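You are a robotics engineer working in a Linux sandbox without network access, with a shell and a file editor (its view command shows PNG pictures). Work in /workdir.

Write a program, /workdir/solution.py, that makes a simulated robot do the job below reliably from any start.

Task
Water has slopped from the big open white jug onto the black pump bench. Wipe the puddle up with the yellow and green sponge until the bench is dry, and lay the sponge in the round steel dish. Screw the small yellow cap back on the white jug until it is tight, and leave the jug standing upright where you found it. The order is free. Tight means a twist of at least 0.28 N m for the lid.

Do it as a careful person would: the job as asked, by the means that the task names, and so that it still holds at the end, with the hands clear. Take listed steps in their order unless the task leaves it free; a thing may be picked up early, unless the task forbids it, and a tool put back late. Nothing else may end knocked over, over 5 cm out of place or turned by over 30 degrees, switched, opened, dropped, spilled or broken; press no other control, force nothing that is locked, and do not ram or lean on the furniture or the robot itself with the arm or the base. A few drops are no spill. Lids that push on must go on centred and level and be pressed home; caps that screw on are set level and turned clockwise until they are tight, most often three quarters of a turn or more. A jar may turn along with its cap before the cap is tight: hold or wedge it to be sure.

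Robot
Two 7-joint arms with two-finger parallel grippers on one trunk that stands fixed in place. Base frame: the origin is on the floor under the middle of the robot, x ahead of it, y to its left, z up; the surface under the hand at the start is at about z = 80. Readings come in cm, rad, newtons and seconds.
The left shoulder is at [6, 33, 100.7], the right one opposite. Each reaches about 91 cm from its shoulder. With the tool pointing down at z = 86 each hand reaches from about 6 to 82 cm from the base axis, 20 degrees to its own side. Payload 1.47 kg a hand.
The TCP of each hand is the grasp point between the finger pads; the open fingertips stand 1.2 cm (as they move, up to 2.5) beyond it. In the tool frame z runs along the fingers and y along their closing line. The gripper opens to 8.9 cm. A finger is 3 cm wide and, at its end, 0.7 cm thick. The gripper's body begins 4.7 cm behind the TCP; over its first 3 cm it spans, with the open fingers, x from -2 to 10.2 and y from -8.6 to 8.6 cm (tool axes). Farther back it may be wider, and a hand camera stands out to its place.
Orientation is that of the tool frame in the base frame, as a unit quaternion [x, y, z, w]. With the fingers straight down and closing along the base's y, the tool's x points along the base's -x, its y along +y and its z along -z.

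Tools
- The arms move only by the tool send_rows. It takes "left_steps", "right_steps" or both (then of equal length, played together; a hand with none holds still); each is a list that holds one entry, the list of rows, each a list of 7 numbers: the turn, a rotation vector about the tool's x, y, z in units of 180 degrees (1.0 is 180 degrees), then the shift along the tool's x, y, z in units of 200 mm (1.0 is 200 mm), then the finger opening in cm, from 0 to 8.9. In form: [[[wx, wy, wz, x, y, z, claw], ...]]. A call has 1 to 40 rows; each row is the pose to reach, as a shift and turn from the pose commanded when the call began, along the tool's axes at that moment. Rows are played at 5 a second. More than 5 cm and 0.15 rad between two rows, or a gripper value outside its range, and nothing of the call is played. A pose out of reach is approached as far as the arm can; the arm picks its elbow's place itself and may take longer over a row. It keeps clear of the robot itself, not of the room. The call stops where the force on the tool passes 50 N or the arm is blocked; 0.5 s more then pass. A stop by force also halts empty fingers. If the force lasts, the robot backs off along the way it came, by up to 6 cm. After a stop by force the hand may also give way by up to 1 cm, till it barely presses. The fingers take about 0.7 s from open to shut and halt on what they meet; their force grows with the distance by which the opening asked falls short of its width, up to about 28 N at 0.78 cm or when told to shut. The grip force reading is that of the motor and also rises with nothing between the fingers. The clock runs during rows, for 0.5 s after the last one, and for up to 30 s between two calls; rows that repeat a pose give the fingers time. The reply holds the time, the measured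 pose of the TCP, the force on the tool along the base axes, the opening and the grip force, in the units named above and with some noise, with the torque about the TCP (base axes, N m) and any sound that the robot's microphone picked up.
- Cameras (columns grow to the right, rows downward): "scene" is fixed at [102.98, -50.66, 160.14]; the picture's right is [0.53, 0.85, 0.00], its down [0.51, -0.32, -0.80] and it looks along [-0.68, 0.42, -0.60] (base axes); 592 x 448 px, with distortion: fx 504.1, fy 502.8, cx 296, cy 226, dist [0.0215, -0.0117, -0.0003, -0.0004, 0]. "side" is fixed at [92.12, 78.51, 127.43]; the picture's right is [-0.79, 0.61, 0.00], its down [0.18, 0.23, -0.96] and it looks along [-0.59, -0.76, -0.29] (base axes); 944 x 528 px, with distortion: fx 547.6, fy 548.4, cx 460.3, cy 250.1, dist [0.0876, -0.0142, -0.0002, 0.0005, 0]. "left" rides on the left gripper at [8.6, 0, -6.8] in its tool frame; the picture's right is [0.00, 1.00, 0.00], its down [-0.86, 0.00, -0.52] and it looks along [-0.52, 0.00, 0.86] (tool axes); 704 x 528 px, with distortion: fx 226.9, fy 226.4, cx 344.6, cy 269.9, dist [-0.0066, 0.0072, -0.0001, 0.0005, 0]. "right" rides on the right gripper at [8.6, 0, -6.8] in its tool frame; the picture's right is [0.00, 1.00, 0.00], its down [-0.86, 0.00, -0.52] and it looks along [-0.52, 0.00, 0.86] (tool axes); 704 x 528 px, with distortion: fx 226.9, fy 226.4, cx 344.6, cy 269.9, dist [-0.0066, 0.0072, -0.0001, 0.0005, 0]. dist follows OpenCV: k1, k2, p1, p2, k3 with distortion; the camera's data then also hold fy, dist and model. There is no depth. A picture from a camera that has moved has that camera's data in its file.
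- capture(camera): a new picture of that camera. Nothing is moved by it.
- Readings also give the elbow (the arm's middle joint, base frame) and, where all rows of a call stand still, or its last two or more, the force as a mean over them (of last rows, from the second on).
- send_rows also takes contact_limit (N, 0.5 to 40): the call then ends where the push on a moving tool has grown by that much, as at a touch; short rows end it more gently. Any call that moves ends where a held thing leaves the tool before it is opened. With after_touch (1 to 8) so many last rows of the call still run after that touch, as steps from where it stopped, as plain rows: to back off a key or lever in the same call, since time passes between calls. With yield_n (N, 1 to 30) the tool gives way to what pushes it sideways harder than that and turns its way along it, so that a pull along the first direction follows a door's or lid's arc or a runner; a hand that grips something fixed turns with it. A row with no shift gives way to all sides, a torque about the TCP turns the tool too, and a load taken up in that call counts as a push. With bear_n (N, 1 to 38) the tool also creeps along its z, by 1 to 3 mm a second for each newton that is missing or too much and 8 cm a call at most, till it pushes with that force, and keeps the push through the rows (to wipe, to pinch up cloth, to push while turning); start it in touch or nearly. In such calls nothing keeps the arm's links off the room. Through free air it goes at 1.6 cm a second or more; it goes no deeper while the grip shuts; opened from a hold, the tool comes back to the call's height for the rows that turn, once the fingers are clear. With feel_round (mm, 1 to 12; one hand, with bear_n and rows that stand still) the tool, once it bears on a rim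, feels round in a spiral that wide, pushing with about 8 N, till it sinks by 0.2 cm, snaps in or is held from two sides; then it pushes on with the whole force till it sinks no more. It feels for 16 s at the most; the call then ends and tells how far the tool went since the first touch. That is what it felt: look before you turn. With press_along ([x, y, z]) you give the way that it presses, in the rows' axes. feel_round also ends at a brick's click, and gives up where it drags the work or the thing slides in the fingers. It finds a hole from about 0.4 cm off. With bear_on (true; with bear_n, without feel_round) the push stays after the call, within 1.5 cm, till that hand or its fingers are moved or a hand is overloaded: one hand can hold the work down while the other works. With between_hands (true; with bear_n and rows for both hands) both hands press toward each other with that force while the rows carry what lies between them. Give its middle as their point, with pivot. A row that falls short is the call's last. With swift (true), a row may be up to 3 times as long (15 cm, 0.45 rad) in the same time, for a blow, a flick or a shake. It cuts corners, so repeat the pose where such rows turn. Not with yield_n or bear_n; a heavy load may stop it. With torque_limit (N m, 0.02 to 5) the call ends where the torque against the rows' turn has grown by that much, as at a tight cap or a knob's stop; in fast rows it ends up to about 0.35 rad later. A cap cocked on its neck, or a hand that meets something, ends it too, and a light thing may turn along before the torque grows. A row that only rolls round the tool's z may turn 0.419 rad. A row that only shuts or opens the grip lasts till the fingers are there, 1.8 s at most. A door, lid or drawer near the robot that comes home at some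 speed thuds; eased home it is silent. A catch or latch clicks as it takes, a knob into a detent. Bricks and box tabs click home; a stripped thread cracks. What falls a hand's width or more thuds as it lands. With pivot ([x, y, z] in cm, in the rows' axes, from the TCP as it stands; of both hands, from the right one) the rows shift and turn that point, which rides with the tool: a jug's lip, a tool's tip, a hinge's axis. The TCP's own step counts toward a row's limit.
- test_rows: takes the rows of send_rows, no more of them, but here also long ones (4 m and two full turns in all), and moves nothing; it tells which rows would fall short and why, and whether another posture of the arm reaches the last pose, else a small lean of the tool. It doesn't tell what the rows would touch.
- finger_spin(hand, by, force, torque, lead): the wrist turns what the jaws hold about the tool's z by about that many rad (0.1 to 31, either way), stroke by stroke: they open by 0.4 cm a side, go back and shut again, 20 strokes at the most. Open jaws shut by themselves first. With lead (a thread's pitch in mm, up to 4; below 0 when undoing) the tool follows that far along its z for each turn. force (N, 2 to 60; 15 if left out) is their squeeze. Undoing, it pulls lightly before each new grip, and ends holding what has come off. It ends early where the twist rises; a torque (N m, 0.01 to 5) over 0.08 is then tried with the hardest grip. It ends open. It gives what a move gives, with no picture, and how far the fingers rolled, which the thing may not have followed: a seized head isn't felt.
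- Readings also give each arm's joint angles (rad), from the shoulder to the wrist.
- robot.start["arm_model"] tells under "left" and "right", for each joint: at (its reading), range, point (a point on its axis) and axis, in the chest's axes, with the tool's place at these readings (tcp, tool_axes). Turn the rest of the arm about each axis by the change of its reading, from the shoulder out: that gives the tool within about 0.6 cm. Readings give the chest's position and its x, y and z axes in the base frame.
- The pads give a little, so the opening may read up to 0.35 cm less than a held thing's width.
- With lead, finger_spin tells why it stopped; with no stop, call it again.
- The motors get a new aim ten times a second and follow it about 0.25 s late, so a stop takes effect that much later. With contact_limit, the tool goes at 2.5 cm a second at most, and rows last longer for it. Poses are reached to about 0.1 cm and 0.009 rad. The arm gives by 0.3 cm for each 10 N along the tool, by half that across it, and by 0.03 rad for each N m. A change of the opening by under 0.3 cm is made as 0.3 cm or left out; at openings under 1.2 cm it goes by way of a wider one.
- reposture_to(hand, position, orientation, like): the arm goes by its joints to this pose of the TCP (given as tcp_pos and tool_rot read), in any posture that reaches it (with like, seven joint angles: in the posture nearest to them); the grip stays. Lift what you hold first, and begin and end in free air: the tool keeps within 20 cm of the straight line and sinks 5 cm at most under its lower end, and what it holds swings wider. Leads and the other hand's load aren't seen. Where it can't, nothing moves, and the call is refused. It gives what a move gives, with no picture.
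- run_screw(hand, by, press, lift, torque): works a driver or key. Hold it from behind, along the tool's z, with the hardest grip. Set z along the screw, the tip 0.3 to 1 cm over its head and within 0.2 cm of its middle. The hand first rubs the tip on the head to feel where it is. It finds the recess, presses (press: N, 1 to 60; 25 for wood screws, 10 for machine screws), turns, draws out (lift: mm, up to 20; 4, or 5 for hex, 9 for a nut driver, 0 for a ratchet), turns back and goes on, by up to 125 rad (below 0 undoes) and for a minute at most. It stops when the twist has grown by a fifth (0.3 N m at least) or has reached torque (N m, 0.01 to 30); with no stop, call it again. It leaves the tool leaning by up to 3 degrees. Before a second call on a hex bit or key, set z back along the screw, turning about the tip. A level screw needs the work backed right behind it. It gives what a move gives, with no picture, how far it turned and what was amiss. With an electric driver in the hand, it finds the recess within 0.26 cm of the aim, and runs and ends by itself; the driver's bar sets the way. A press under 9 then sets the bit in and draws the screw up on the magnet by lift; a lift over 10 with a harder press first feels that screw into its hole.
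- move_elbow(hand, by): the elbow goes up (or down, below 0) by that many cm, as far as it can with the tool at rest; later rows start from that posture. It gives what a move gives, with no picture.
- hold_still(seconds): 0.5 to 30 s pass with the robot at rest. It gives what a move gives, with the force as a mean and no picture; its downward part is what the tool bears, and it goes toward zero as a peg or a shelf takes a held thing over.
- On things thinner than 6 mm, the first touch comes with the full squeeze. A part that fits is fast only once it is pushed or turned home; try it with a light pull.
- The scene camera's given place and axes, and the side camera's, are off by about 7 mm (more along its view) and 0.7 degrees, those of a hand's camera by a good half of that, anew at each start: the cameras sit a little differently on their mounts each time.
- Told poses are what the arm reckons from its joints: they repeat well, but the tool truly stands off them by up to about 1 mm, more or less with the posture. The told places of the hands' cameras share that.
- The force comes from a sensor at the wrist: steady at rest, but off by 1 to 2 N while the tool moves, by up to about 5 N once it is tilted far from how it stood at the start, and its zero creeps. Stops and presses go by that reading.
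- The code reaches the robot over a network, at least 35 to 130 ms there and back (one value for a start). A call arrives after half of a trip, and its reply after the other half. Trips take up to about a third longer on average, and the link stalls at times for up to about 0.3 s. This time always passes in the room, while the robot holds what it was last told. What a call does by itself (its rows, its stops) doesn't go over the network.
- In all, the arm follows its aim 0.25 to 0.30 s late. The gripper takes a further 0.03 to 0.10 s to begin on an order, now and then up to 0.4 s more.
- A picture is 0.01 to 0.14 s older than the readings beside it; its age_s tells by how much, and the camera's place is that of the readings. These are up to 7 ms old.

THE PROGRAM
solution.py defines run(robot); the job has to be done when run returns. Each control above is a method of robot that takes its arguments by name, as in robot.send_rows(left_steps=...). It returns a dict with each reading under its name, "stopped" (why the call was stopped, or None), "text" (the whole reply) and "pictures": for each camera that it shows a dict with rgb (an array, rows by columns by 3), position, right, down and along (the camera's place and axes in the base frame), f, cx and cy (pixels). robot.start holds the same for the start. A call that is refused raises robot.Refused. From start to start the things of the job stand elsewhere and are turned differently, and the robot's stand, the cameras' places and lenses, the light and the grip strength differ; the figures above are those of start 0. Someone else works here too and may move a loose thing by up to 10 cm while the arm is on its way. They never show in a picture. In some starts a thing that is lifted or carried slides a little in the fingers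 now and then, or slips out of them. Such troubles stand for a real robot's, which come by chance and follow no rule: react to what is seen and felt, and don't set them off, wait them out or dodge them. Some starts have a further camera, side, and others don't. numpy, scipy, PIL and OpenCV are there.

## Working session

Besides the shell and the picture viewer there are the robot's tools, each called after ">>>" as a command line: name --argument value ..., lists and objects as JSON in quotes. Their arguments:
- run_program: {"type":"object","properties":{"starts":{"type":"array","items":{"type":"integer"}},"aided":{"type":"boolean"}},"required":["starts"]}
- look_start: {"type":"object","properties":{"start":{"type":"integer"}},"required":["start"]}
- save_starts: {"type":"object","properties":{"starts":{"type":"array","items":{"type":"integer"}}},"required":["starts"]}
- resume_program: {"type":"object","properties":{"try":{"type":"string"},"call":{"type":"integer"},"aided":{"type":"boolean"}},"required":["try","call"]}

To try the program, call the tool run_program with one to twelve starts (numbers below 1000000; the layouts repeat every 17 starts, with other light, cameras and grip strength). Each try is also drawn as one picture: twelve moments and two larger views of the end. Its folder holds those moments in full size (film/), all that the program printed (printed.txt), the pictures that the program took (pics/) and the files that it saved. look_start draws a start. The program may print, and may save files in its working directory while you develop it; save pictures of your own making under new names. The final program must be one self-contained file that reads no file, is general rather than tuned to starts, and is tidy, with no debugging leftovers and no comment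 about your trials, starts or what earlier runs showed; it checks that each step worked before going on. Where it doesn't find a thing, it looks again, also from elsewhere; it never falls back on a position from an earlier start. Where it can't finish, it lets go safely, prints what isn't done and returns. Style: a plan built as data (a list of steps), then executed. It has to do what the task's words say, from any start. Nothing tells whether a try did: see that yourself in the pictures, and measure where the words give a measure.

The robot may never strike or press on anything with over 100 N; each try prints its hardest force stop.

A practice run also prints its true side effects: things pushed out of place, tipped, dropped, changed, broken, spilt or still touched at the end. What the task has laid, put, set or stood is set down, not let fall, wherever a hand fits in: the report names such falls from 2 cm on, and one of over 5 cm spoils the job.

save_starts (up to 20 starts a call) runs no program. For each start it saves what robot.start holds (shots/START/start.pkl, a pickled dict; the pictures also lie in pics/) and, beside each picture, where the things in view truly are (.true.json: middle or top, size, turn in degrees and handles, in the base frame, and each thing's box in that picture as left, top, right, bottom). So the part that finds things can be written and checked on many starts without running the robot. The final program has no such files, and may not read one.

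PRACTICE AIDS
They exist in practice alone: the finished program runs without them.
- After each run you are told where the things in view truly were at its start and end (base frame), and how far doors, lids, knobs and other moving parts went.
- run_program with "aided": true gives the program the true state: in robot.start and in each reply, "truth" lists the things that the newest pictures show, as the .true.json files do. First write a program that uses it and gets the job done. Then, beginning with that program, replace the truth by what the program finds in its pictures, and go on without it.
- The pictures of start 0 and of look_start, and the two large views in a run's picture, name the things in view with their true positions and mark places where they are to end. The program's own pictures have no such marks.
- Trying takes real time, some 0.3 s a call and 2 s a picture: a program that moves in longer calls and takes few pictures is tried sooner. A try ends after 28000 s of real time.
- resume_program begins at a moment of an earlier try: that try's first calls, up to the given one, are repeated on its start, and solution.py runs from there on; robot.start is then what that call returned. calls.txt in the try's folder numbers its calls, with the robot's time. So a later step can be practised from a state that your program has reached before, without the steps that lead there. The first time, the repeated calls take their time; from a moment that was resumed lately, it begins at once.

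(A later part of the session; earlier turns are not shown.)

```bash
cd /workdir && cat dev/p_see.py dev/p_cal.py
```

```text
# ---------------------------------------------------------------- finding things from afar

def brightness(rgb):
    return np.log(rgb.mean(axis=-1) + 0.1)


def yellow_part(rgb):
    return np.minimum(rgb[..., 0], rgb[..., 1]) - rgb[..., 2]


def yellowness(rgb):
    return yellow_part(rgb) / (rgb.max(axis=-1) + 0.5)


def greenness(rgb):
    return (rgb[..., 1] - np.maximum(rgb[..., 0], rgb[..., 2])) / (rgb.max(axis=-1) + 0.3)


def looks_wet(rgb):
    """Water is a little lighter and bluer than the bench, and darker than the things on it."""
    green, blue = (np.log((rgb[..., k] + 0.05) / (rgb[..., 0] + 0.05)) for k in (1, 2))
    light = brightness(rgb)
    return (light > 0.35) & (light < 1.0) & (blue > 0.065) & (blue < 0.27) & (np.abs(green - 0.42 * blue) < 0.035)


def best_vote(views, grid, rate, least):
    """The place that rate(view) -> (score, seen) favours in the views that see it, or None."""
    scores, seen = map(np.array, zip(*(rate(view) for view in views)))
    place, score = grid.peak((scores * seen).sum(axis=0) / np.maximum(seen.sum(axis=0), min(len(views), 1.5)))
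    if score <= least:  # the thing may be hidden from all views but one
        place, score = grid.peak((scores * seen).max(axis=0) - 0.2)
    return place if score > least else None


def spot_cap(views, grid=WORK_AREA, floor=0.0):
    def rate(view):
        rgb, seen = view.top(grid, floor + 0.6 * CAP_HEIGHT)
        yellow, green = ndimage.binary_fill_holes((yellowness(rgb) > 0.25) & seen), greenness(rgb) > 0.15
        around = grid.ring_mean(yellow, 3.8, 4.8) + grid.ring_mean(green, 2.0, 3.6)
        return grid.blur(grid.ring_mean(yellow, 0, 1.9) - around, 0.3), seen

    return best_vote(views, grid, rate, 0.5)


def spot_sponge(views, grid=WORK_AREA):
    def rate(view):
        rgb, seen = view.top(grid, SPONGE_HEIGHT)
        green = (greenness(rgb) > 0.12) & seen
        return grid.blur(grid.ring_mean(green, 0, 3.0) - grid.ring_mean(green, 6.5, 8.0), 0.6), seen

    return best_vote(views, grid, rate, 0.5)


def spot_puddle(views, grid=WORK_AREA):
    def rate(view):
        rgb, seen = view.top(grid)
        rgb = grid.blur(rgb, 0.4)
        wet = looks_wet(rgb) & seen
        bare = (brightness(rgb) < 0.45) & ~wet & seen
        return grid.blur(grid.ring_mean(wet, 0, 3.2) * grid.ring_mean(bare, 5.5, 7.5), 0.8), seen

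    return best_vote(views, grid, rate, 0.5)


def spot_dish(views, grid=WORK_AREA, least=0.6):
    def rate(view):
        rgb, seen = view.top(grid, DISH_HEIGHT)
        light = grid.blur(np.minimum(brightness(rgb), 1.0), 0.4)
        return ring_contrast(grid, light, DISH_RADIUS - 0.3, 0.95, 0.5), seen

    return best_vote(views, grid, rate, least)


def spot_jug(views, grid=WORK_AREA):
    """Where a tall white column stands on the dark bench in all views at once."""
    layers = [view.top(grid, height) for view in views for height in (1.5, 6, 11, 16, 21)]
    light = np.array([brightness(rgb) for rgb, _ in layers])
    seen = np.array([seen for _, seen in layers])
    solid = np.where(seen, light, np.inf).min(axis=0) > 0.6
    white = (np.clip(light - 0.9, 0, 0.6) / 0.6 * seen).sum(axis=0) / np.maximum(seen.sum(axis=0), 8)
    place, score = grid.peak(grid.blur(grid.ring_mean(solid * white, 0, 6.5) - 0.7 * grid.ring_mean(solid, 11, 15), 1.0))
    return place if score > 0.15 else None


def ring_contrast(grid, image, radius, gap, most):
    """For each cell, how much higher the image is just inside a ring round it than just outside (up to 1)."""
    steps = [grid.shifted(image, (radius - gap) * way) - grid.shifted(image, (radius + gap) * way)
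             for way in circle(24)]
    return np.clip(steps, -0.4 * most, most).mean(axis=0) / most


SPOTTERS = {"jug": spot_jug, "cap": spot_cap, "sponge": spot_sponge, "puddle": spot_puddle, "dish": spot_dish}


# ---------------------------------------------------------------- measuring from close by

def bench_matches(first, second, centre):
    """Rays of two views that meet the same specks of the bench's pattern."""
    grid, patch, search = Grid(centre, 22, 0.1), 18, 16
    images, usable = [], True
    for view in (first, second):
        rgb, seen = view.top(grid)
        light = brightness(rgb)
        images.append(grid.blur(light, 0.12) - grid.blur(light, 0.7))
        usable = usable & seen & (grid.blur(light, 0.6) < 0.65)
    usable = ndimage.minimum_filter(usable, 2 * patch + 7)
    edge, pairs = patch + search, []
    for i in range(edge, len(usable) - edge, patch):
        for j in range(edge, len(usable) - edge, patch):
            if not usable[i, j]:
                continue
            fit = cv2.matchTemplate(images[1][i - edge:i + edge + 1, j - edge:j + edge + 1],
                                    images[0][i - patch:i + patch + 1, j - patch:j + patch + 1],
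                                    cv2.TM_CCOEFF_NORMED)
            a, b = np.unravel_index(np.argmax(fit), fit.shape)
            if fit[a, b] > 0.6 and 0 < a < 2 * search and 0 < b < 2 * search:
                fine = [(low - high) / (2 * (low - 2 * top + high) - 1e-9)
                        for low, top, high in (fit[a - 1:a + 2, b], fit[a, b - 1:b + 2])]
                pairs.append([grid.xy[i, j], grid.xy[i, j] + (np.add([a, b], fine) - search) * grid.step])
    if not pairs:
        return np.zeros((0, 3)), np.zeros((0, 3))
    points = at_height(np.array(pairs), BENCH_Z)
    return first.rays(first.project(points[:, 0])[0]), second.rays(second.project(points[:, 1])[0])


def fit_mount(views, centre, mount):
    """The hand camera's mounting error that makes its views of the bench agree."""
    for view in views:
        view.set_mount(mount)
    matches = [(a, b, *bench_matches(a, b, centre)) for a, b in combinations(views, 2)]

    def gaps(guess):
        for view in views:
            view.set_mount(guess)
        return np.concatenate([a.hit(rays_a, BENCH_Z) - b.hit(rays_b, BENCH_Z) for a, b, rays_a, rays_b in matches])

    fitted = mount
    for tolerance in (1.0, 0.3, 0.1, 0.05):
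        weight = 1 / np.sqrt(1 + np.sum(gaps(fitted) ** 2, axis=1, keepdims=True) / tolerance ** 2)
        fitted = least_squares(lambda guess: np.append(weight * gaps(guess) / 0.15, guess / MOUNT_ERROR), fitted,
                               x_scale=MOUNT_ERROR).x
    if np.sum(np.linalg.norm(gaps(fitted), axis=1) < 0.1) >= 30:
        mount = fitted
    for view in views:
        view.set_mount(mount)
    return mount


def fit_ring(view, measure, centre, radius, heights, span):
    """Middle and radius of a round outline across which the measure falls, and the share of it that was found.

    heights(ways) gives the height over the bench at which the outline runs in each direction.
    """
    ways = circle(72)
    for reach in (span, span / 2):
        along = np.linspace(-reach, reach, 61)
        spokes = centre + (radius + along[:, None]) * ways[:, None]
        colours, seen = view.sample(at_height(spokes, BENCH_Z + np.reshape(heights(ways), (-1, 1))))
        fall = -ndimage.gaussian_filter1d(measure(colours), 2.5, axis=1, order=1, mode="nearest")
        offsets, strength = along[fall.argmax(axis=1)], fall.max(axis=1) * seen.all(axis=1)
        weight = np.clip(strength / (np.percentile(strength, 70) + 1e-9), 0, 1)
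        terms, change = at_height(ways, 1.0), np.zeros(3)
        for tolerance in reach * np.array([0.6, 0.3, 0.15, 0.1, 0.1]):
            trust = weight / np.sqrt(1 + ((offsets - terms @ change) / tolerance) ** 2)
            change = np.linalg.lstsq(terms * trust[:, None], offsets * trust, rcond=None)[0]
        centre, radius = centre + change[:2], radius + change[2]
    return centre, radius, np.mean((np.abs(offsets - terms @ change) < 0.15 * span) & (weight > 0.2))


def find_mouth(view, near):
    """Middle of the jug's open mouth, a dark disc in the white, or None."""
    grid = Grid(near, 14, 0.1)
    rgb, seen = view.top(grid, MOUTH_HEIGHT)
    light = grid.blur(brightness(rgb), 0.1)
    white = grid.ring_mean(light > 0.6, MOUTH_RADIUS + 0.15, MOUTH_RADIUS + 0.7)
    centre, score = grid.peak(ring_contrast(grid, -light, MOUTH_RADIUS, 0.35, 0.3) * white * seen)
    centre, radius, found = fit_ring(view, lambda colours: -brightness(colours), centre, MOUTH_RADIUS,
                                     lambda ways: MOUTH_HEIGHT, 0.45)
    note("mouth", centre, score, radius, found)
    return centre if score > 0.6 and found > 0.55 and abs(radius - MOUTH_RADIUS) < 0.4 else None


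def find_mouth_past_cap(view, mouth):
    """Middle of the mouth from the arc that the held cap leaves in view; None unless that is at the expected place."""
    ways = heading(np.arctan2(*(view.place[:2] - mouth)[::-1]) + np.linspace(-1.2, 1.2, 25))
    along = np.linspace(-0.8, 0.8, 65)
    colours, _ = view.sample(at_height(mouth + (MOUTH_RADIUS + along[:, None]) * ways[:, None], BENCH_Z + MOUTH_HEIGHT))
    rise = ndimage.gaussian_filter1d(brightness(colours), 3, axis=1, order=1, mode="nearest")
    fit = least_squares(lambda shift: ways @ shift - along[rise.argmax(axis=1)], [0, 0], loss="soft_l1", f_scale=0.05)
    note("arc", fit.x, np.median(np.abs(fit.fun)), np.median(rise.max(axis=1)))
    clear = np.median(np.abs(fit.fun)) < 0.06 and np.median(rise.max(axis=1)) > 0.012
    return mouth + fit.x if clear and np.linalg.norm(fit.x) < 0.5 else None


def find_jug_yaw(views, centre):
    """The turn at which the jug's body stays within the white in all views."""
    yaws, ways = np.arange(0, np.pi, 0.04), circle(40)
    outline = ways / np.sum((ways / (JUG_HALF + 0.3)) ** 6, axis=1, keepdims=True) ** (1 / 6)
    points = np.array([[at_height(centre + turned(outline, yaw), BENCH_Z + height) for height in (2, 7, 12, 16)]
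                       for yaw in yaws])
    dark = 0
    for view in views:
        colours, seen = view.sample(points)
        dark = dark + ((brightness(colours) < 0.55) & seen).sum(axis=(1, 2))
    return yaws[np.argmin(ndimage.gaussian_filter1d(dark.astype(float), 3, mode="wrap"))]


def find_cap(view, near, rim_z=BENCH_Z):
    """Middle of the cap as it lies flat with its lower edge at this height, or None."""
    floor = rim_z - BENCH_Z
    rough = spot_cap([view], Grid(near, 16, 0.2), floor)
    if rough is None:
        return None
    away = rough - view.place[:2]
    centre, radius, found = fit_ring(view, lambda colours: np.minimum(yellow_part(colours), 1.0), rough, CAP_RADIUS,
                                     lambda ways: floor + (CAP_HEIGHT - 0.1) * (ways @ away > -CAP_RADIUS), 0.7)
    note("cap", centre, radius, found)
    return centre if found > 0.6 and -0.25 < radius - CAP_RADIUS < (0.2 if floor else 0.4) else None


def is_upside_down(view, cap):
    """The cap's open side shows a bright rim round a darker inside."""
    radii = np.arange(1.6, 2.33, 0.05)
    light = brightness(view.sample(at_height(cap + radii[:, None, None] * circle(48), BENCH_Z + CAP_HEIGHT))[0])
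    rim_over_inside = np.median(light[radii > 2.02].max(axis=0) - light[radii < 1.92].mean(axis=0))
    note("hollow", rim_over_inside)
    return rim_over_inside > 0.27


def find_held_cap(view, place, axes, lean):
    """The middle of the held cap's rim in the tool's axes and the lean at which the cap is level, or None.

    The cap was grasped at the given lean, but may have slid or tipped between the pads since.
    """
    grasp = grasp_pose(np.zeros(2), CAP_TIP_HEIGHT, 0.0, lean)
    usual = np.append(-grasp[:3] @ tool_axes(grasp), lean)
    rims = np.concatenate([at_height(radius * circle(60), height) for radius, height in
                           ((CAP_RADIUS, 0.0), (CAP_RADIUS, CAP_HEIGHT - 0.15), (CAP_RADIUS - 0.15, CAP_HEIGHT))])
    yellow = np.sqrt(np.maximum(yellow_part(view.rgb), 0) + 0.3)
    ways, along, normals = circle(96), np.arange(25, 75, 0.25), circle(180).T
    ways = ways[np.abs(ways[:, 1]) > 0.6]  # the fingers hide the cap's sides

    def outline(guess):
        return view.project(place + (rims @ tool_axes(np.append(grasp[:4], guess[3])) + guess[:3]) @ axes.T)[0]

    def misfit(guess, edge):
        return np.append((edge @ normals - (outline(guess) @ normals).max(axis=0)).max(axis=1), 40 * (guess[3] - lean))

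    def fit_from(guess):
        middle = outline(guess).mean(axis=0)
        spokes = cv2.remap(yellow, (middle + along[:, None] * ways[:, None]).astype(np.float32), None, cv2.INTER_LINEAR)
        edge = middle + ways * along[ndimage.gaussian_filter1d(spokes, 4, order=1).argmin(axis=1), None]
        return least_squares(misfit, guess, loss="soft_l1", f_scale=0.4, args=(edge,))

    fit = min((fit_from(usual + [0, 0, slide, 0]) for slide in (1, 0, -1, -2, -3)), key=lambda fit: fit.cost)
    error, change = np.median(np.abs(fit.fun)), np.abs(fit.x - usual)
    note("held", fit.x - usual, error)
    in_place = error < 1.5 and np.all(change < [0.35, 0.35, 0.35, 0.08])
    slid = error < 0.45 and np.all(change < [1.8, 0.6, 3.5, 0.4])
    return (fit.x[:3], fit.x[3]) if in_place or slid else None


def find_held_sponge(view, place, axes):
    """How far the sponge's middle lies from the TCP along the tool's x, or None."""
    along = np.arange(-9, 9, 0.1)
    strip = at_height(np.stack(np.meshgrid(along, np.linspace(-1, 1, 9), indexing="ij"), axis=-1), 1.2)
    green = greenness(view.sample(place + strip @ axes.T)[0].mean(axis=1)) > 0.12
    ends = along[ndimage.binary_opening(green, iterations=3)]
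    note("held sponge", ends[[0, -1]] if len(ends) else 0)
    return ends[-1] - SPONGE_HALF[0] if len(ends) > 40 else None


def find_sponge(view, near):
    """Middle and long axis of the sponge's green top and the height of what it lies on, or None.

    The height follows from how wide the sponge looks.
    """
    grid = Grid(near, 18, 0.15)
    rgb, seen = view.top(grid, SPONGE_HEIGHT)
    rgb = grid.blur(rgb, 0.15)
    green = rgb[..., 1] - (rgb[..., 0] + np.maximum(rgb[..., 0], rgb[..., 2])) / 2
    labels, count = ndimage.label(ndimage.binary_opening((greenness(rgb) > 0.12) & seen, iterations=2))
    best, least = None, 2.2
    for label in range(1, count + 1):
        patch = labels == label
        if patch.sum() * grid.step ** 2 < 30:
            continue
        cells = grid.xy[patch & (green > 0.5 * np.median(green[patch]))]
        centre, size, degrees = cv2.minAreaRect(cells.astype(np.float32))
        scale = 2 * SPONGE_HALF[1] / min(size)
        floor = (1 - scale) * (view.place[2] - BENCH_Z - SPONGE_HEIGHT)
        misfit = abs(scale * max(size) - 2 * SPONGE_HALF[0])
        note("sponge", centre, size, degrees, floor, misfit)
        if misfit < least and -2 < floor < 6:
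            centre = view.place[:2] + scale * (centre - view.place[:2])
            best, least = (centre, np.radians(degrees + 90 * (size[1] > size[0])), floor), misfit
    return best


def find_dish(view, near):
    """Middle of the dish's rim, or None."""
    fits = [fit_ring(view, lambda colours: np.minimum(brightness(colours), 1.0), rough, DISH_RADIUS,
                     lambda ways: DISH_HEIGHT, 0.9)
            for rough in (near, spot_dish([view], Grid(near, 16, 0.25), 0.35)) if rough is not None]
    centre, radius, found = max(fits, key=lambda fit: fit[2])
    note("dish", centre, radius, found)
    return centre if found > 0.5 and abs(radius - DISH_RADIUS) < 0.45 else None


def find_puddle(view, near):
    """The places that the puddle covers, or None."""
    grid = Grid(near, 14, 0.2)
    centre = spot_puddle([view], grid)
    if centre is None:
        return None
    rgb, seen = view.top(grid)
    labels, _ = ndimage.label(ndimage.binary_opening(looks_wet(grid.blur(rgb, 0.25)) & seen, iterations=3))
    core = labels[(np.linalg.norm(grid.xy - centre, axis=-1) < 2) & (labels > 0)]
    return grid.xy[labels == np.bincount(core).argmax()] if len(core) else None


def find_clutter(view, near, within=22):
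    """Places on the bench that are taken by something."""
    grid = Grid(near, within, 0.3)
    rgb, seen = view.top(grid, 1.0)
    rgb = grid.blur(rgb, 0.2)
    taken = (brightness(rgb) > 0.9) | (np.ptp(rgb, axis=-1) > 0.35 * rgb.max(axis=-1) + 0.1)
    return grid.xy[ndimage.binary_opening(taken & seen, np.ones((2, 2)))]


def find_remains(view, puddle):
    """Places in and round the wiped puddle that still look wet or glint."""
    grid = Grid(puddle.mean(axis=0), 14, 0.15)
    rgb, seen = view.top(grid)
    rgb = grid.blur(rgb, 0.15)
    within = cKDTree(puddle).query(grid.xy)[0] < 1.5
    glint = (brightness(rgb) > 1.0) & (rgb[..., 2] > rgb[..., 0])
    note("remains", [(m & within).sum() * grid.step ** 2 for m in (looks_wet(rgb), glint, ~seen)])
    return grid.xy[ndimage.binary_opening((looks_wet(rgb) | glint | ~seen) & within, iterations=2)]
```

```bash
cd /workdir && cat dev/p_hand.py dev/p_bench.py
```

```text
# ---------------------------------------------------------------- moving

class Trouble(Exception):
    """A step did not work out."""


class Link:
    """The robot and its newest readings."""

    def __init__(self, robot):
        self.robot, self.readings = robot, dict(robot.start)

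    def call(self, control, **arguments):
        try:
            reply = getattr(self.robot, control)(**arguments)
        except self.robot.Refused as refusal:
            raise Trouble(f"{control} was refused: {refusal}") from refusal
        self.readings.update(reply)
        return reply

    def picture(self, camera):
        return self.call("capture", camera=camera)["pictures"][camera]


class Hand:
    """One arm with its gripper and camera."""

    WRIST_RANGE = 2.75

    def __init__(self, link, name):
        self.link, self.name = link, name
        self.side = 1 if name == "left" else -1
        self.shoulder = SHOULDER * [1, self.side]
        self.arm = Arm(link.readings["arm_model"][name], link.readings["chest position"], self.side)
        self.opening = OPEN
        self.mount = np.zeros(6)

    def read(self, name):
        return np.array(self.link.readings[f"{self.name}_{name}"], float)

    @property
    def place(self):
        return self.read("tcp_pos")

    @property
    def axes(self):
        return Rotation.from_quat(self.read("tool_rot")).as_matrix()

    @property
    def pose(self):
        """The measured pose, with the yaw counted on past a half turn as the wrist joint goes."""
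        place, axes = self.place, self.axes
        near = self.middle_yaw(place) + self.side * self.read("joint angles")[6]
        yaw = near + wrap(np.arctan2(-axes[0, 1], axes[1, 1]) - near)
        return make_pose(place, place[2], yaw, np.arctan2(axes[2, 0], -axes[2, 2]))

    # ---- what the arm can do

    def middle_yaw(self, place):
        """The yaw at which the wrist joint is in the middle of its range."""
        away = place[..., :2] - self.shoulder
        return np.arctan2(away[..., 1], away[..., 0]) + self.side * np.pi

    def home_yaw(self, place):
        """The usable yaw that brings the camera nearest to the robot."""
        return self.middle_yaw(place) - self.side * self.WRIST_RANGE

    def ceiling(self, poses):
        """The greatest height to which the arm can raise these poses."""
        lean = poses[..., 4]
        wrist = poses[..., :2] + WRIST_HEIGHT * np.sin(lean)[..., None] * heading(poses[..., 3])
        out = np.linalg.norm(wrist - self.shoulder, axis=-1) - 7.6
        return 98.7 - WRIST_HEIGHT * np.cos(lean) + np.sqrt(np.maximum(64 ** 2 - out ** 2, 0))

    def drawn_in(self, pose, z):
        """The pose, drawn toward the shoulder until the arm can raise it to this height."""
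        while self.ceiling(pose) < z:
            pose = shifted(pose, 0.005 * (self.shoulder - pose[:2]))
        return pose

    def reachable(self, poses):
        """Those of the poses that the arm can take and lift a thing from, with their yaws counted its way."""
        poses = np.array(poses)
        middle = self.middle_yaw(poses)
        turn = wrap(poses[:, 3] - middle)
        poses[:, 3] = middle + turn
        return poses[(np.abs(turn) < self.WRIST_RANGE + 1e-6) & (self.ceiling(poses) >= LOW_Z)]

    def gap(self, pose, jug):
        """The least gap to the jug that hand and forearm may have in this pose."""
        gap = jug.gap(*self.arm.hand_balls(pose))
        if not 0 < gap < 25:
            return gap
        middle = self.middle_yaw(pose)
        near = [np.pi - self.side * middle, 0.4, 0, 1.9, 0, 0.9, self.side * (pose[3] - middle)]
        postures = [self.arm.solve(pose, swing, near) for swing in Arm.SWINGS]
        return min(gap, min((jug.gap(*self.arm.forearm_balls(joints)) for joints in postures if joints is not None),
                            default=-np.inf))

    # ---- doing it

    def send(self, moves, **options):
        """Play rows of turn and shift with the present opening; returns why the robot stopped early, or None."""
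        rows = [[*map(float, move), float(self.opening)] for move in moves]
        return self.link.call("send_rows", **{f"{self.name}_steps": [rows]}, **options)["stopped"]

    def play(self, poses, rest=0, **options):
        """Go through the poses and rest in the last; returns why the robot stopped early, or None."""
        poses = np.vstack([poses, np.tile(poses[-1], (rest, 1))])
        for part in np.array_split(poses, (len(poses) + 39) // 40):
            turns = Rotation.from_matrix(self.axes.T @ tool_axes(part)).as_rotvec()
            stopped = self.send(np.hstack([turns / np.pi, (part[:, :3] - self.place) @ self.axes / 20]), **options)
            if stopped:
                return stopped
        return None

    def follow(self, poses):
        """A move through free air."""
        stopped = self.play(poses, rest=2)
        if not stopped and np.linalg.norm(self.place - poses[-1, :3]) > 0.5:
            stopped = self.play(spread([self.pose, poses[-1]], 2.0), rest=2)
        if stopped or np.linalg.norm(self.place - poses[-1, :3]) > 1.0:
            raise Trouble(f"the {self.name} hand did not reach {np.round(poses[-1, :3], 1)}: {stopped}")

    def move(self, pose, step=3.0):
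        self.follow(spread([self.pose, pose], step))

    def rise(self, z):
        pose = self.pose
        height = min(z, self.ceiling(pose)) - pose[2]
        if height > 0.3:
            self.move(raised(pose, height))

    def lower(self, pose, force, step=0.4):
        """Feel the way to this pose; returns whether something was touched."""
        return self.play(spread([self.pose, pose], step), rest=1, contact_limit=force) is not None

    def roll(self, angle, **options):
        """Turn clockwise about the fingers' axis and rest; returns why the robot stopped early, or None."""
        count = int(np.ceil(abs(angle) / 0.14))
        return self.send([[0, 0, angle / np.pi * min(k / count, 1), 0, 0, 0] for k in range(1, count + 4)], **options)

    def hold(self, **options):
        return self.send(np.zeros((3, 6)), **options)

    def grip(self, opening):
        self.opening = opening
        self.hold()

    def look(self):
        return View(self.link.picture(self.name), True, self.mount)

    def calibrate(self, views, centre):
        self.mount = fit_mount(views, centre, self.mount)
        note("mount", self.name, self.mount)


# ---------------------------------------------------------------- the bench

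class Bench:
    """Where the things are, and how the hands get to them."""

    PARKS = {"left": (30, 38, 122), "right": (28, -40, 124)}
    LOOKOUTS = (((38, 14, 124), (38, -22, 124)), ((46, 42, 118), (46, -64, 119)),
                ((52, 16, 114), (61, -38, 115)), ((34, -4, 118), (32, -50, 118)))

    def __init__(self, robot):
        self.link = Link(robot)
        self.left, self.right = Hand(self.link, "left"), Hand(self.link, "right")
        views = [View(robot.start["pictures"][name], name != "scene") for name in ("left", "right", "scene")]
        self.places = {name: spot(views) for name, spot in SPOTTERS.items()}
        self.jug = Jug(self.places["jug"])
        self.lookouts = {name: cycle(self.LOOKOUTS) for name in SPOTTERS}

    # ---- knowing where things are

    def place_of(self, name):
        """Where a thing was last seen; if it is lost, it is looked for from several places."""
        for _ in self.LOOKOUTS:
            if self.places[name] is not None:
                break
            for hand in (self.left, self.right):
                self.park(hand)
            views = [View(self.link.picture("scene"), False)]
            for hand, place in zip((self.left, self.right), np.array(next(self.lookouts[name]), float)):
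                self.travel(hand, make_pose(place, place[2], hand.home_yaw(place)), over=HIGH_Z)
                views.append(hand.look())
                self.park(hand)
            self.places[name] = SPOTTERS[name](views)
            note("looked for", name, self.places[name])
        if self.places[name] is None:
            raise Trouble(f"the {name} is nowhere to be seen")
        return self.places[name]

    def found(self, name, place):
        """Note and return the place at which a close look found a thing; None makes it lost."""
        self.places[name] = place
        if place is None:
            raise Trouble(f"the {name} is not to be seen where it was")
        return place

    # ---- getting about

    def best_pose(self, hand, poses, liked_yaw, merit=lambda pose: 0.0):
        """The pose that best joins room to the jug, upright fingers, the liked yaw and merit; None if none will do."""
        def appeal(pose):
            return merit(pose) - 0.1 * abs(pose[3] - liked_yaw) - 4 * abs(pose[4]) - 0.5 * np.sign(abs(pose[4]))

        best, most = None, -np.inf
        for pose in sorted(hand.reachable(poses), key=appeal, reverse=True):
            if appeal(pose) < most:
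                break
            gap = hand.gap(pose, self.jug)
            worth = appeal(pose) + 2 * min(gap - 2.5, 0)
            if gap > 0.5 and worth > most:
                best, most = pose, worth
        return best

    def travel(self, hand, goal, over=LOW_Z, step=4.0):
        """Up, across and down, by the lowest way that keeps clear of the jug."""
        def gap(poses):
            return self.jug.gap(*hand.arm.hand_balls(np.array(poses)))

        start, goal = hand.pose, raised(goal, min(hand.ceiling(goal) - goal[2], 0))
        for height in (min(over + 14 * max(abs(start[4]), abs(goal[4])), HIGH_Z), HIGH_Z):
            up, above = (raised(pose, max(min(height, hand.ceiling(pose)) - pose[2], 0)) for pose in (start, goal))
            ways = [[], [np.append(above[:3], up[3:])], [np.append(up[:3], above[3:])]]
            if height == HIGH_Z:
                ways += [[hand.drawn_in(pose, height) for pose in (up, above)]]
                ways += [[hand.drawn_in(shifted(pose, 12 * way), pose[2])] for pose in (above, up) for way in circle(8)]
            for between in ways:
                across = spread([up, *between, above], step if min(up[2], above[2]) >= height else 0.7 * step)
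                across[:, 2] = np.minimum(np.maximum(across[:, 2], height), hand.ceiling(across))
                if across[:, 2].min() > LOW_Z - 3.5 and gap(across) > np.clip(gap([up, above]) - 0.2, 0.3, 2.5):
                    return hand.follow(spread([start, up, *across, goal], step + 0.5))
        raise Trouble(f"the {hand.name} hand has no clear way past the jug")

    def park_pose(self, hand):
        place = np.array(self.PARKS[hand.name], float)
        return make_pose(place, place[2], hand.home_yaw(place))

    def is_parked(self, hand):
        return np.linalg.norm(hand.place - self.park_pose(hand)[:3]) < 3

    def park(self, hand):
        if not self.is_parked(hand):
            self.travel(hand, self.park_pose(hand), over=HIGH_Z)

    def make_way_for(self, hand):
        self.park(self.left if hand is self.right else self.right)

    def survey(self, hand, name, turn):
        """A picture from above of the place where a thing was last seen, if possible at this turn of the wrist."""
        place = self.place_of(name)
        self.make_way_for(hand)
        pose = self.best_pose(hand, [grasp_pose(place, BENCH_Z + 0.5, yaw, lean) for yaw in YAWS for lean in LEANS],
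                              hand.middle_yaw(place) + turn)
        if pose is None:
            self.places[name] = None
            raise Trouble(f"the {name} is out of reach")
        self.travel(hand, raised(pose, 21))
        return hand.look()
```

```bash
cd /workdir && cat dev/p_cap.py
```

```text
# ---------------------------------------------------------------- capping the jug

class Capping:
    """The right hand's work."""

    WIDE, PUSH = 7.0, 12.0
    # Twists in N m: one that shows the cap has seated, the least that counts as tight, and the aim
    SEATED, ENOUGH, AIM = 0.1, 0.32, 0.39
    # Two leans, a quarter turn apart, that the hand can take close to the bench
    CAMERA_UP, CAMERA_DOWN = 1.05, 1.05 - np.pi / 2

    def __init__(self, bench):
        self.bench, self.hand = bench, bench.right
        self.views, self.mouth = {}, None
        self.source = self.first_place = None
        self.lean = self.turned = 0.0
        self.approaches = 0
        self.upside_down = self.on_neck = self.tight = False

    def knows_jug(self):
        return self.mouth is not None

    def holds_cap(self):
        return self.hand.opening == 0 and abs(self.hand.read("gripper_width") - 2 * CAP_RADIUS) < 0.35

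    def holds_cap_upright(self):
        return self.holds_cap() and not self.upside_down

    # ---- the jug

    def look_into_jug(self, turn):
        """Find the mouth with the camera straight above it."""
        bench, hand = self.bench, self.hand
        for _ in range(4):
            near = bench.place_of("jug")
            if bench.jug.centre is None or np.linalg.norm(near - bench.jug.centre) > 1.5:
                bench.jug = Jug(near)
            yaw = hand.middle_yaw(near) + turn
            bench.travel(hand, make_pose(near + CAMERA_OFFSET * heading(yaw), MOUTH_VIEW_Z, yaw), over=HIGH_Z)
            view = self.views[turn] = View(bench.link.picture(hand.name), on_hand=True)
            mouth = bench.found("jug", find_mouth(view, near))
            if np.linalg.norm(view.place[:2] - mouth) < 0.7:
                return mouth
        raise Trouble("the jug does not stay in one place")

    def measure_jug(self):
        """Look from two opposite sides, so that the camera's errors cancel."""
        bench, hand = self.bench, self.hand
        self.mouth = None
        bench.make_way_for(hand)
        turn = np.copysign(np.pi / 2, hand.pose[3] - hand.middle_yaw(hand.place))
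        first, second = self.look_into_jug(turn), self.look_into_jug(-turn)
        if np.linalg.norm(first - second) > 2.5:
            raise Trouble("the jug was moved between two looks")
        self.mouth = bench.found("jug", (first + second) / 2)
        bench.jug = Jug(self.mouth, find_jug_yaw(self.views.values(), self.mouth), JUG_HALF)
        note("jug", self.mouth, np.degrees(bench.jug.yaw))

    # ---- the cap on the bench

    def grasp_for(self, cap, clutter, turn):
        """The best pose in which to take the cap, with room for the fingers and the camera."""
        def room(pose):
            local = turned(clutter - cap, -pose[3])
            fingers = box_distance(np.abs(local), [0, 4.2], 0.0, [1.6, 0.8]).min(initial=1.5)
            camera = box_distance(local, [-8.0, 0], 0.0, [3.5, 3.0]).min(initial=0.0)
            return 3 * fingers + 8 * camera * max(-pose[4], 0)

        poses = [grasp_pose(cap, BENCH_Z + CAP_TIP_HEIGHT, yaw, lean) for yaw in YAWS for lean in LEANS]
        grasp = self.bench.best_pose(self.hand, poses, self.hand.middle_yaw(cap) + turn, room)
        if grasp is None:
            raise Trouble("the cap is out of reach")
        note("cap grasp", grasp, room(grasp) / 3, self.hand.gap(grasp, self.bench.jug))
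        return grasp

    def close_on_cap(self):
        hand = self.hand
        hand.grip(0.0)
        note("width", hand.read("gripper_width"), hand.read("gripper_force"), hand.place, hand.read("joint angles"))
        if not self.holds_cap():
            hand.grip(self.WIDE)
            raise Trouble("the fingers did not close on the cap")
        self.bench.places["cap"] = None

    def lower_round_cap(self, grasp):
        hand = self.hand
        hand.move(raised(grasp, 2.8))
        if hand.lower(grasp, 5) or hand.place[2] > grasp[2] + 0.5:
            raise Trouble("the hand met something on the way down to the cap")

    def put_cap_down(self, pose):
        self.hand.move(raised(pose, 2))
        self.hand.lower(raised(pose, -0.5), 4, step=0.3)
        note("put down", self.hand.place[2] - pose[2])
        self.hand.grip(self.WIDE)
        self.bench.places["cap"] = pose[:2]

    def put_cap_back(self):
        self.bench.travel(self.hand, raised(self.source, 2), step=3.0)
        self.put_cap_down(self.source)

    def pick_cap(self):
        bench, hand = self.bench, self.hand
        # Each new approach comes from another side, as a lamp may glare in the cap.
        turn, self.approaches = wrap(np.pi / 2 - 1.2 * self.approaches), self.approaches + 1
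        hand.opening = self.WIDE
        high = bench.survey(hand, "cap", turn)
        cap = bench.found("cap", find_cap(high, bench.places["cap"]))
        clutter = find_clutter(high, cap)
        clutter = clutter[np.linalg.norm(clutter - cap, axis=1) > CAP_RADIUS + 1.0]
        if self.first_place is None:
            self.first_place = cap
        for _ in range(3):
            grasp = self.grasp_for(cap, clutter, turn)
            bench.travel(hand, raised(grasp, 6.5))
            low = hand.look()
            hand.calibrate([*self.views.values(), high, low], cap)
            aim, cap = cap, bench.found("cap", find_cap(low, cap))
            if np.linalg.norm(cap - aim) < 1.5:
                break
        else:
            raise Trouble("the cap does not stay in one place")
        self.source, self.lean, self.upside_down = shifted(grasp, cap - aim), grasp[4], is_upside_down(low, cap)
        self.lower_round_cap(self.source)
        self.close_on_cap()
        hand.rise(LOW_Z)

    def turning_place(self):
        """A free place between the puddle and where the cap first lay, and a yaw for leaning far both ways there."""
        bench, hand = self.bench, self.hand
        puddle = bench.place_of("puddle")
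        middle = (self.first_place + puddle) / 2
        bench.travel(hand, hand.drawn_in(make_pose(middle, BENCH_Z + 30, hand.home_yaw(middle)), BENCH_Z + 30))
        clutter = find_clutter(hand.look(), middle, 30)

        def room(place, yaw):
            return (box_distance(clutter, place, yaw, [13, 5]).min(initial=2.0) + min(np.linalg.norm(place - puddle) - 7, 0)
                    - 0.02 * np.linalg.norm(place - middle) - 0.3 * abs(yaw - hand.middle_yaw(place)))

        options = [(place, hand.middle_yaw(place) + turn) for place in Grid(middle, np.array([12, 18]), 2).xy.reshape(-1, 2)
                   for turn in np.linspace(-1.0, 1.0, 9)]
        for place, yaw in sorted(options, key=lambda option: -room(*option)):
            poses = [grasp_pose(place, BENCH_Z + 1, yaw, lean) for lean in (self.CAMERA_UP, self.CAMERA_DOWN, self.lean)]
            if all(hand.ceiling(pose) > LOW_Z and hand.gap(pose, bench.jug) > 3 for pose in poses):
                note("turning place", place, yaw - hand.middle_yaw(place), room(place, yaw), middle)
                return place, yaw
        raise Trouble("there is no room to turn the cap over")

    def turn_cap_upright(self):
        """A cap that lay open side up gets two quarter turns; between them it stands on its edge for a new grip."""
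        if not self.upside_down:
            return
        hand, (place, yaw) = self.hand, self.turning_place()

        def flat(lean):
            return grasp_pose(place, BENCH_Z + CAP_TIP_HEIGHT, yaw, lean)

        def on_edge(lean, lean_when_flat):
            middle = at_height(place, BENCH_Z + CAP_HEIGHT / 2) - flat(lean_when_flat)[:3]
            return pose_with(middle @ tool_axes(flat(lean_when_flat)), make_pose(place, BENCH_Z + CAP_RADIUS, yaw, lean))

        self.source = flat(self.lean)
        self.put_cap_back()
        hand.rise(hand.place[2] + 2.8)
        self.source, self.lean = flat(self.CAMERA_UP), self.CAMERA_UP
        self.lower_round_cap(self.source)
        self.close_on_cap()
        hand.rise(hand.place[2] + 2.8)
        self.put_cap_down(on_edge(self.CAMERA_DOWN, self.CAMERA_UP))
        hand.move(on_edge(self.CAMERA_UP, self.CAMERA_DOWN))
        self.close_on_cap()
        hand.rise(hand.place[2] + 2.8)
        self.put_cap_down(flat(self.CAMERA_DOWN))
        hand.rise(LOW_Z)

    # ---- the cap on the neck

    def hold_cap_over_neck(self):
        """Carry the cap to the jug; returns a picture that shows both."""
        hand = self.hand
        poses = [grasp_pose(self.mouth, NECK_Z + 2.3 + CAP_TIP_HEIGHT, yaw, self.lean)
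                 for yaw in hand.middle_yaw(self.mouth) + np.linspace(-2, 2, 21)]
        over = max(poses, key=lambda pose: min(hand.ceiling(pose) - pose[2], 6) - abs(pose[3] - hand.pose[3]))
        self.bench.travel(hand, over, over=over[2])
        return hand.look()

    def seat_cap(self):
        """Lower the held cap level over the mouth, and feel for the neck if it lands on its edge."""
        hand = self.hand
        view = self.hold_cap_over_neck()
        mouth = find_mouth_past_cap(view, self.mouth)
        if mouth is None:
            self.measure_jug()
            view, mouth = self.hold_cap_over_neck(), self.mouth
        held = find_held_cap(view, hand.place, hand.axes, self.lean)
        if held is None:
            self.put_cap_back()
            raise Trouble("the cap does not sit well in the fingers")
        rim, lean = held
        level = pose_with(rim, make_pose(mouth, 0.0, hand.pose[3], lean))

        def is_down():
            note("set", hand.place + hand.axes @ rim, hand.read("contact_force"), hand.read("moment"))
            return (hand.place + hand.axes @ rim)[2] < SEAT_Z + 0.4

        hand.move(raised(level, NECK_Z + 0.6))
        for _ in range(2):
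            if not hand.lower(raised(level, SEAT_Z - 0.6), 4, step=0.25):
                raise Trouble("the cap did not meet the neck")
            if is_down():
                return
        hand.hold(bear_n=8, feel_round=5, press_along=(-hand.axes[2]).tolist())
        if not is_down():
            raise Trouble("the cap did not go over the neck")

    def look_at_neck(self):
        """A picture with the open fingers upright over the neck, and the whole turn of the wrist ahead."""
        hand = self.hand
        above = grasp_pose(self.mouth, SEAT_Z + 6.5, hand.home_yaw(self.mouth))
        hand.rise(above[2])
        self.bench.travel(hand, above, over=HIGH_Z)
        return hand.look()

    def settle_cap(self, yaw):
        """Centre a cap that hangs askew on the neck by closing the fingers on it."""
        hand = self.hand
        grasp = grasp_pose(self.mouth, SEAT_Z + 0.8, yaw)
        hand.opening = OPEN
        hand.move(raised(grasp, 5.5))
        if not hand.lower(grasp, 4, step=0.5):
            hand.grip(2 * CAP_RADIUS + 0.1)
            hand.grip(self.WIDE)

    def check_neck(self):
        """Note whether the cap sits level on the neck; returns its place there."""
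        view = self.look_at_neck()
        for turn in (0.0, np.pi / 2, np.pi / 4):
            if find_cap(view, self.mouth, SEAT_Z) is not None or spot_cap([view], Grid(self.mouth, 5, 0.2), JUG_HEIGHT) is None:
                break
            self.settle_cap(self.hand.home_yaw(self.mouth) - turn)
            view = self.look_at_neck()
        cap = find_cap(view, self.mouth, SEAT_Z)
        self.on_neck = cap is not None
        if not self.on_neck:
            raise Trouble("the cap is not on the neck")
        return cap

    def set_cap(self):
        try:
            self.seat_cap()
        except Trouble as trouble:
            if self.holds_cap() or self.mouth is None:
                self.mouth = None
                raise
            print(f"The fingers are empty: {trouble}.")
        self.hand.grip(self.WIDE)
        self.turned = 0.0
        self.check_neck()

    def twist_cap(self):
        """Turn the cap in short strokes, pressing so that the jug stays put; returns the twist reached."""
        hand = self.hand
        unloaded, twist, strained = hand.read("moment")[2], 0.0, 0.0
        hand.grip(0.0)
        while twist < self.AIM and strained < 0.42:
            if not self.holds_cap():
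                raise Trouble("the fingers are not on the cap")
            if hand.pose[3] < hand.middle_yaw(hand.place) - hand.WRIST_RANGE + 0.2:
                break
            angle = 0.3 if twist < self.SEATED else 0.07
            stopped = hand.roll(angle, bear_n=self.PUSH)
            if stopped:
                raise Trouble(f"the turn was stopped: {stopped}")
            self.turned += angle
            strained += angle if twist >= self.SEATED else 0.0
            twist = hand.read("moment")[2] - unloaded
            note("twist", self.turned, twist, hand.place, hand.read("contact_force"))
        return twist

    def screw_cap(self):
        hand = self.hand
        for _ in range(3):
            cap = self.check_neck()
            note("on neck", cap, cap - self.mouth)
            if np.linalg.norm(cap - self.mouth) < 0.5:
                break
            self.mouth = self.bench.jug.centre = cap
        self.lower_round_cap(grasp_pose(self.mouth, SEAT_Z + 0.3, hand.home_yaw(self.mouth)))
        try:
            twist = self.twist_cap()
            if twist >= self.SEATED and self.turned < 1.5:
                hand.roll(-self.turned - 0.3)
                self.turned = 0.0
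                raise Trouble("the cap jammed askew, so it was turned back")
        finally:
            hand.grip(self.WIDE)
        hand.rise(MOUTH_VIEW_Z)
        if twist < self.ENOUGH:
            raise Trouble("the cap is not tight yet")
        self.tight = find_cap(hand.look(), self.mouth, SEAT_Z) is not None
        if not self.tight:
            raise Trouble("the cap is not to be seen on the jug")
```

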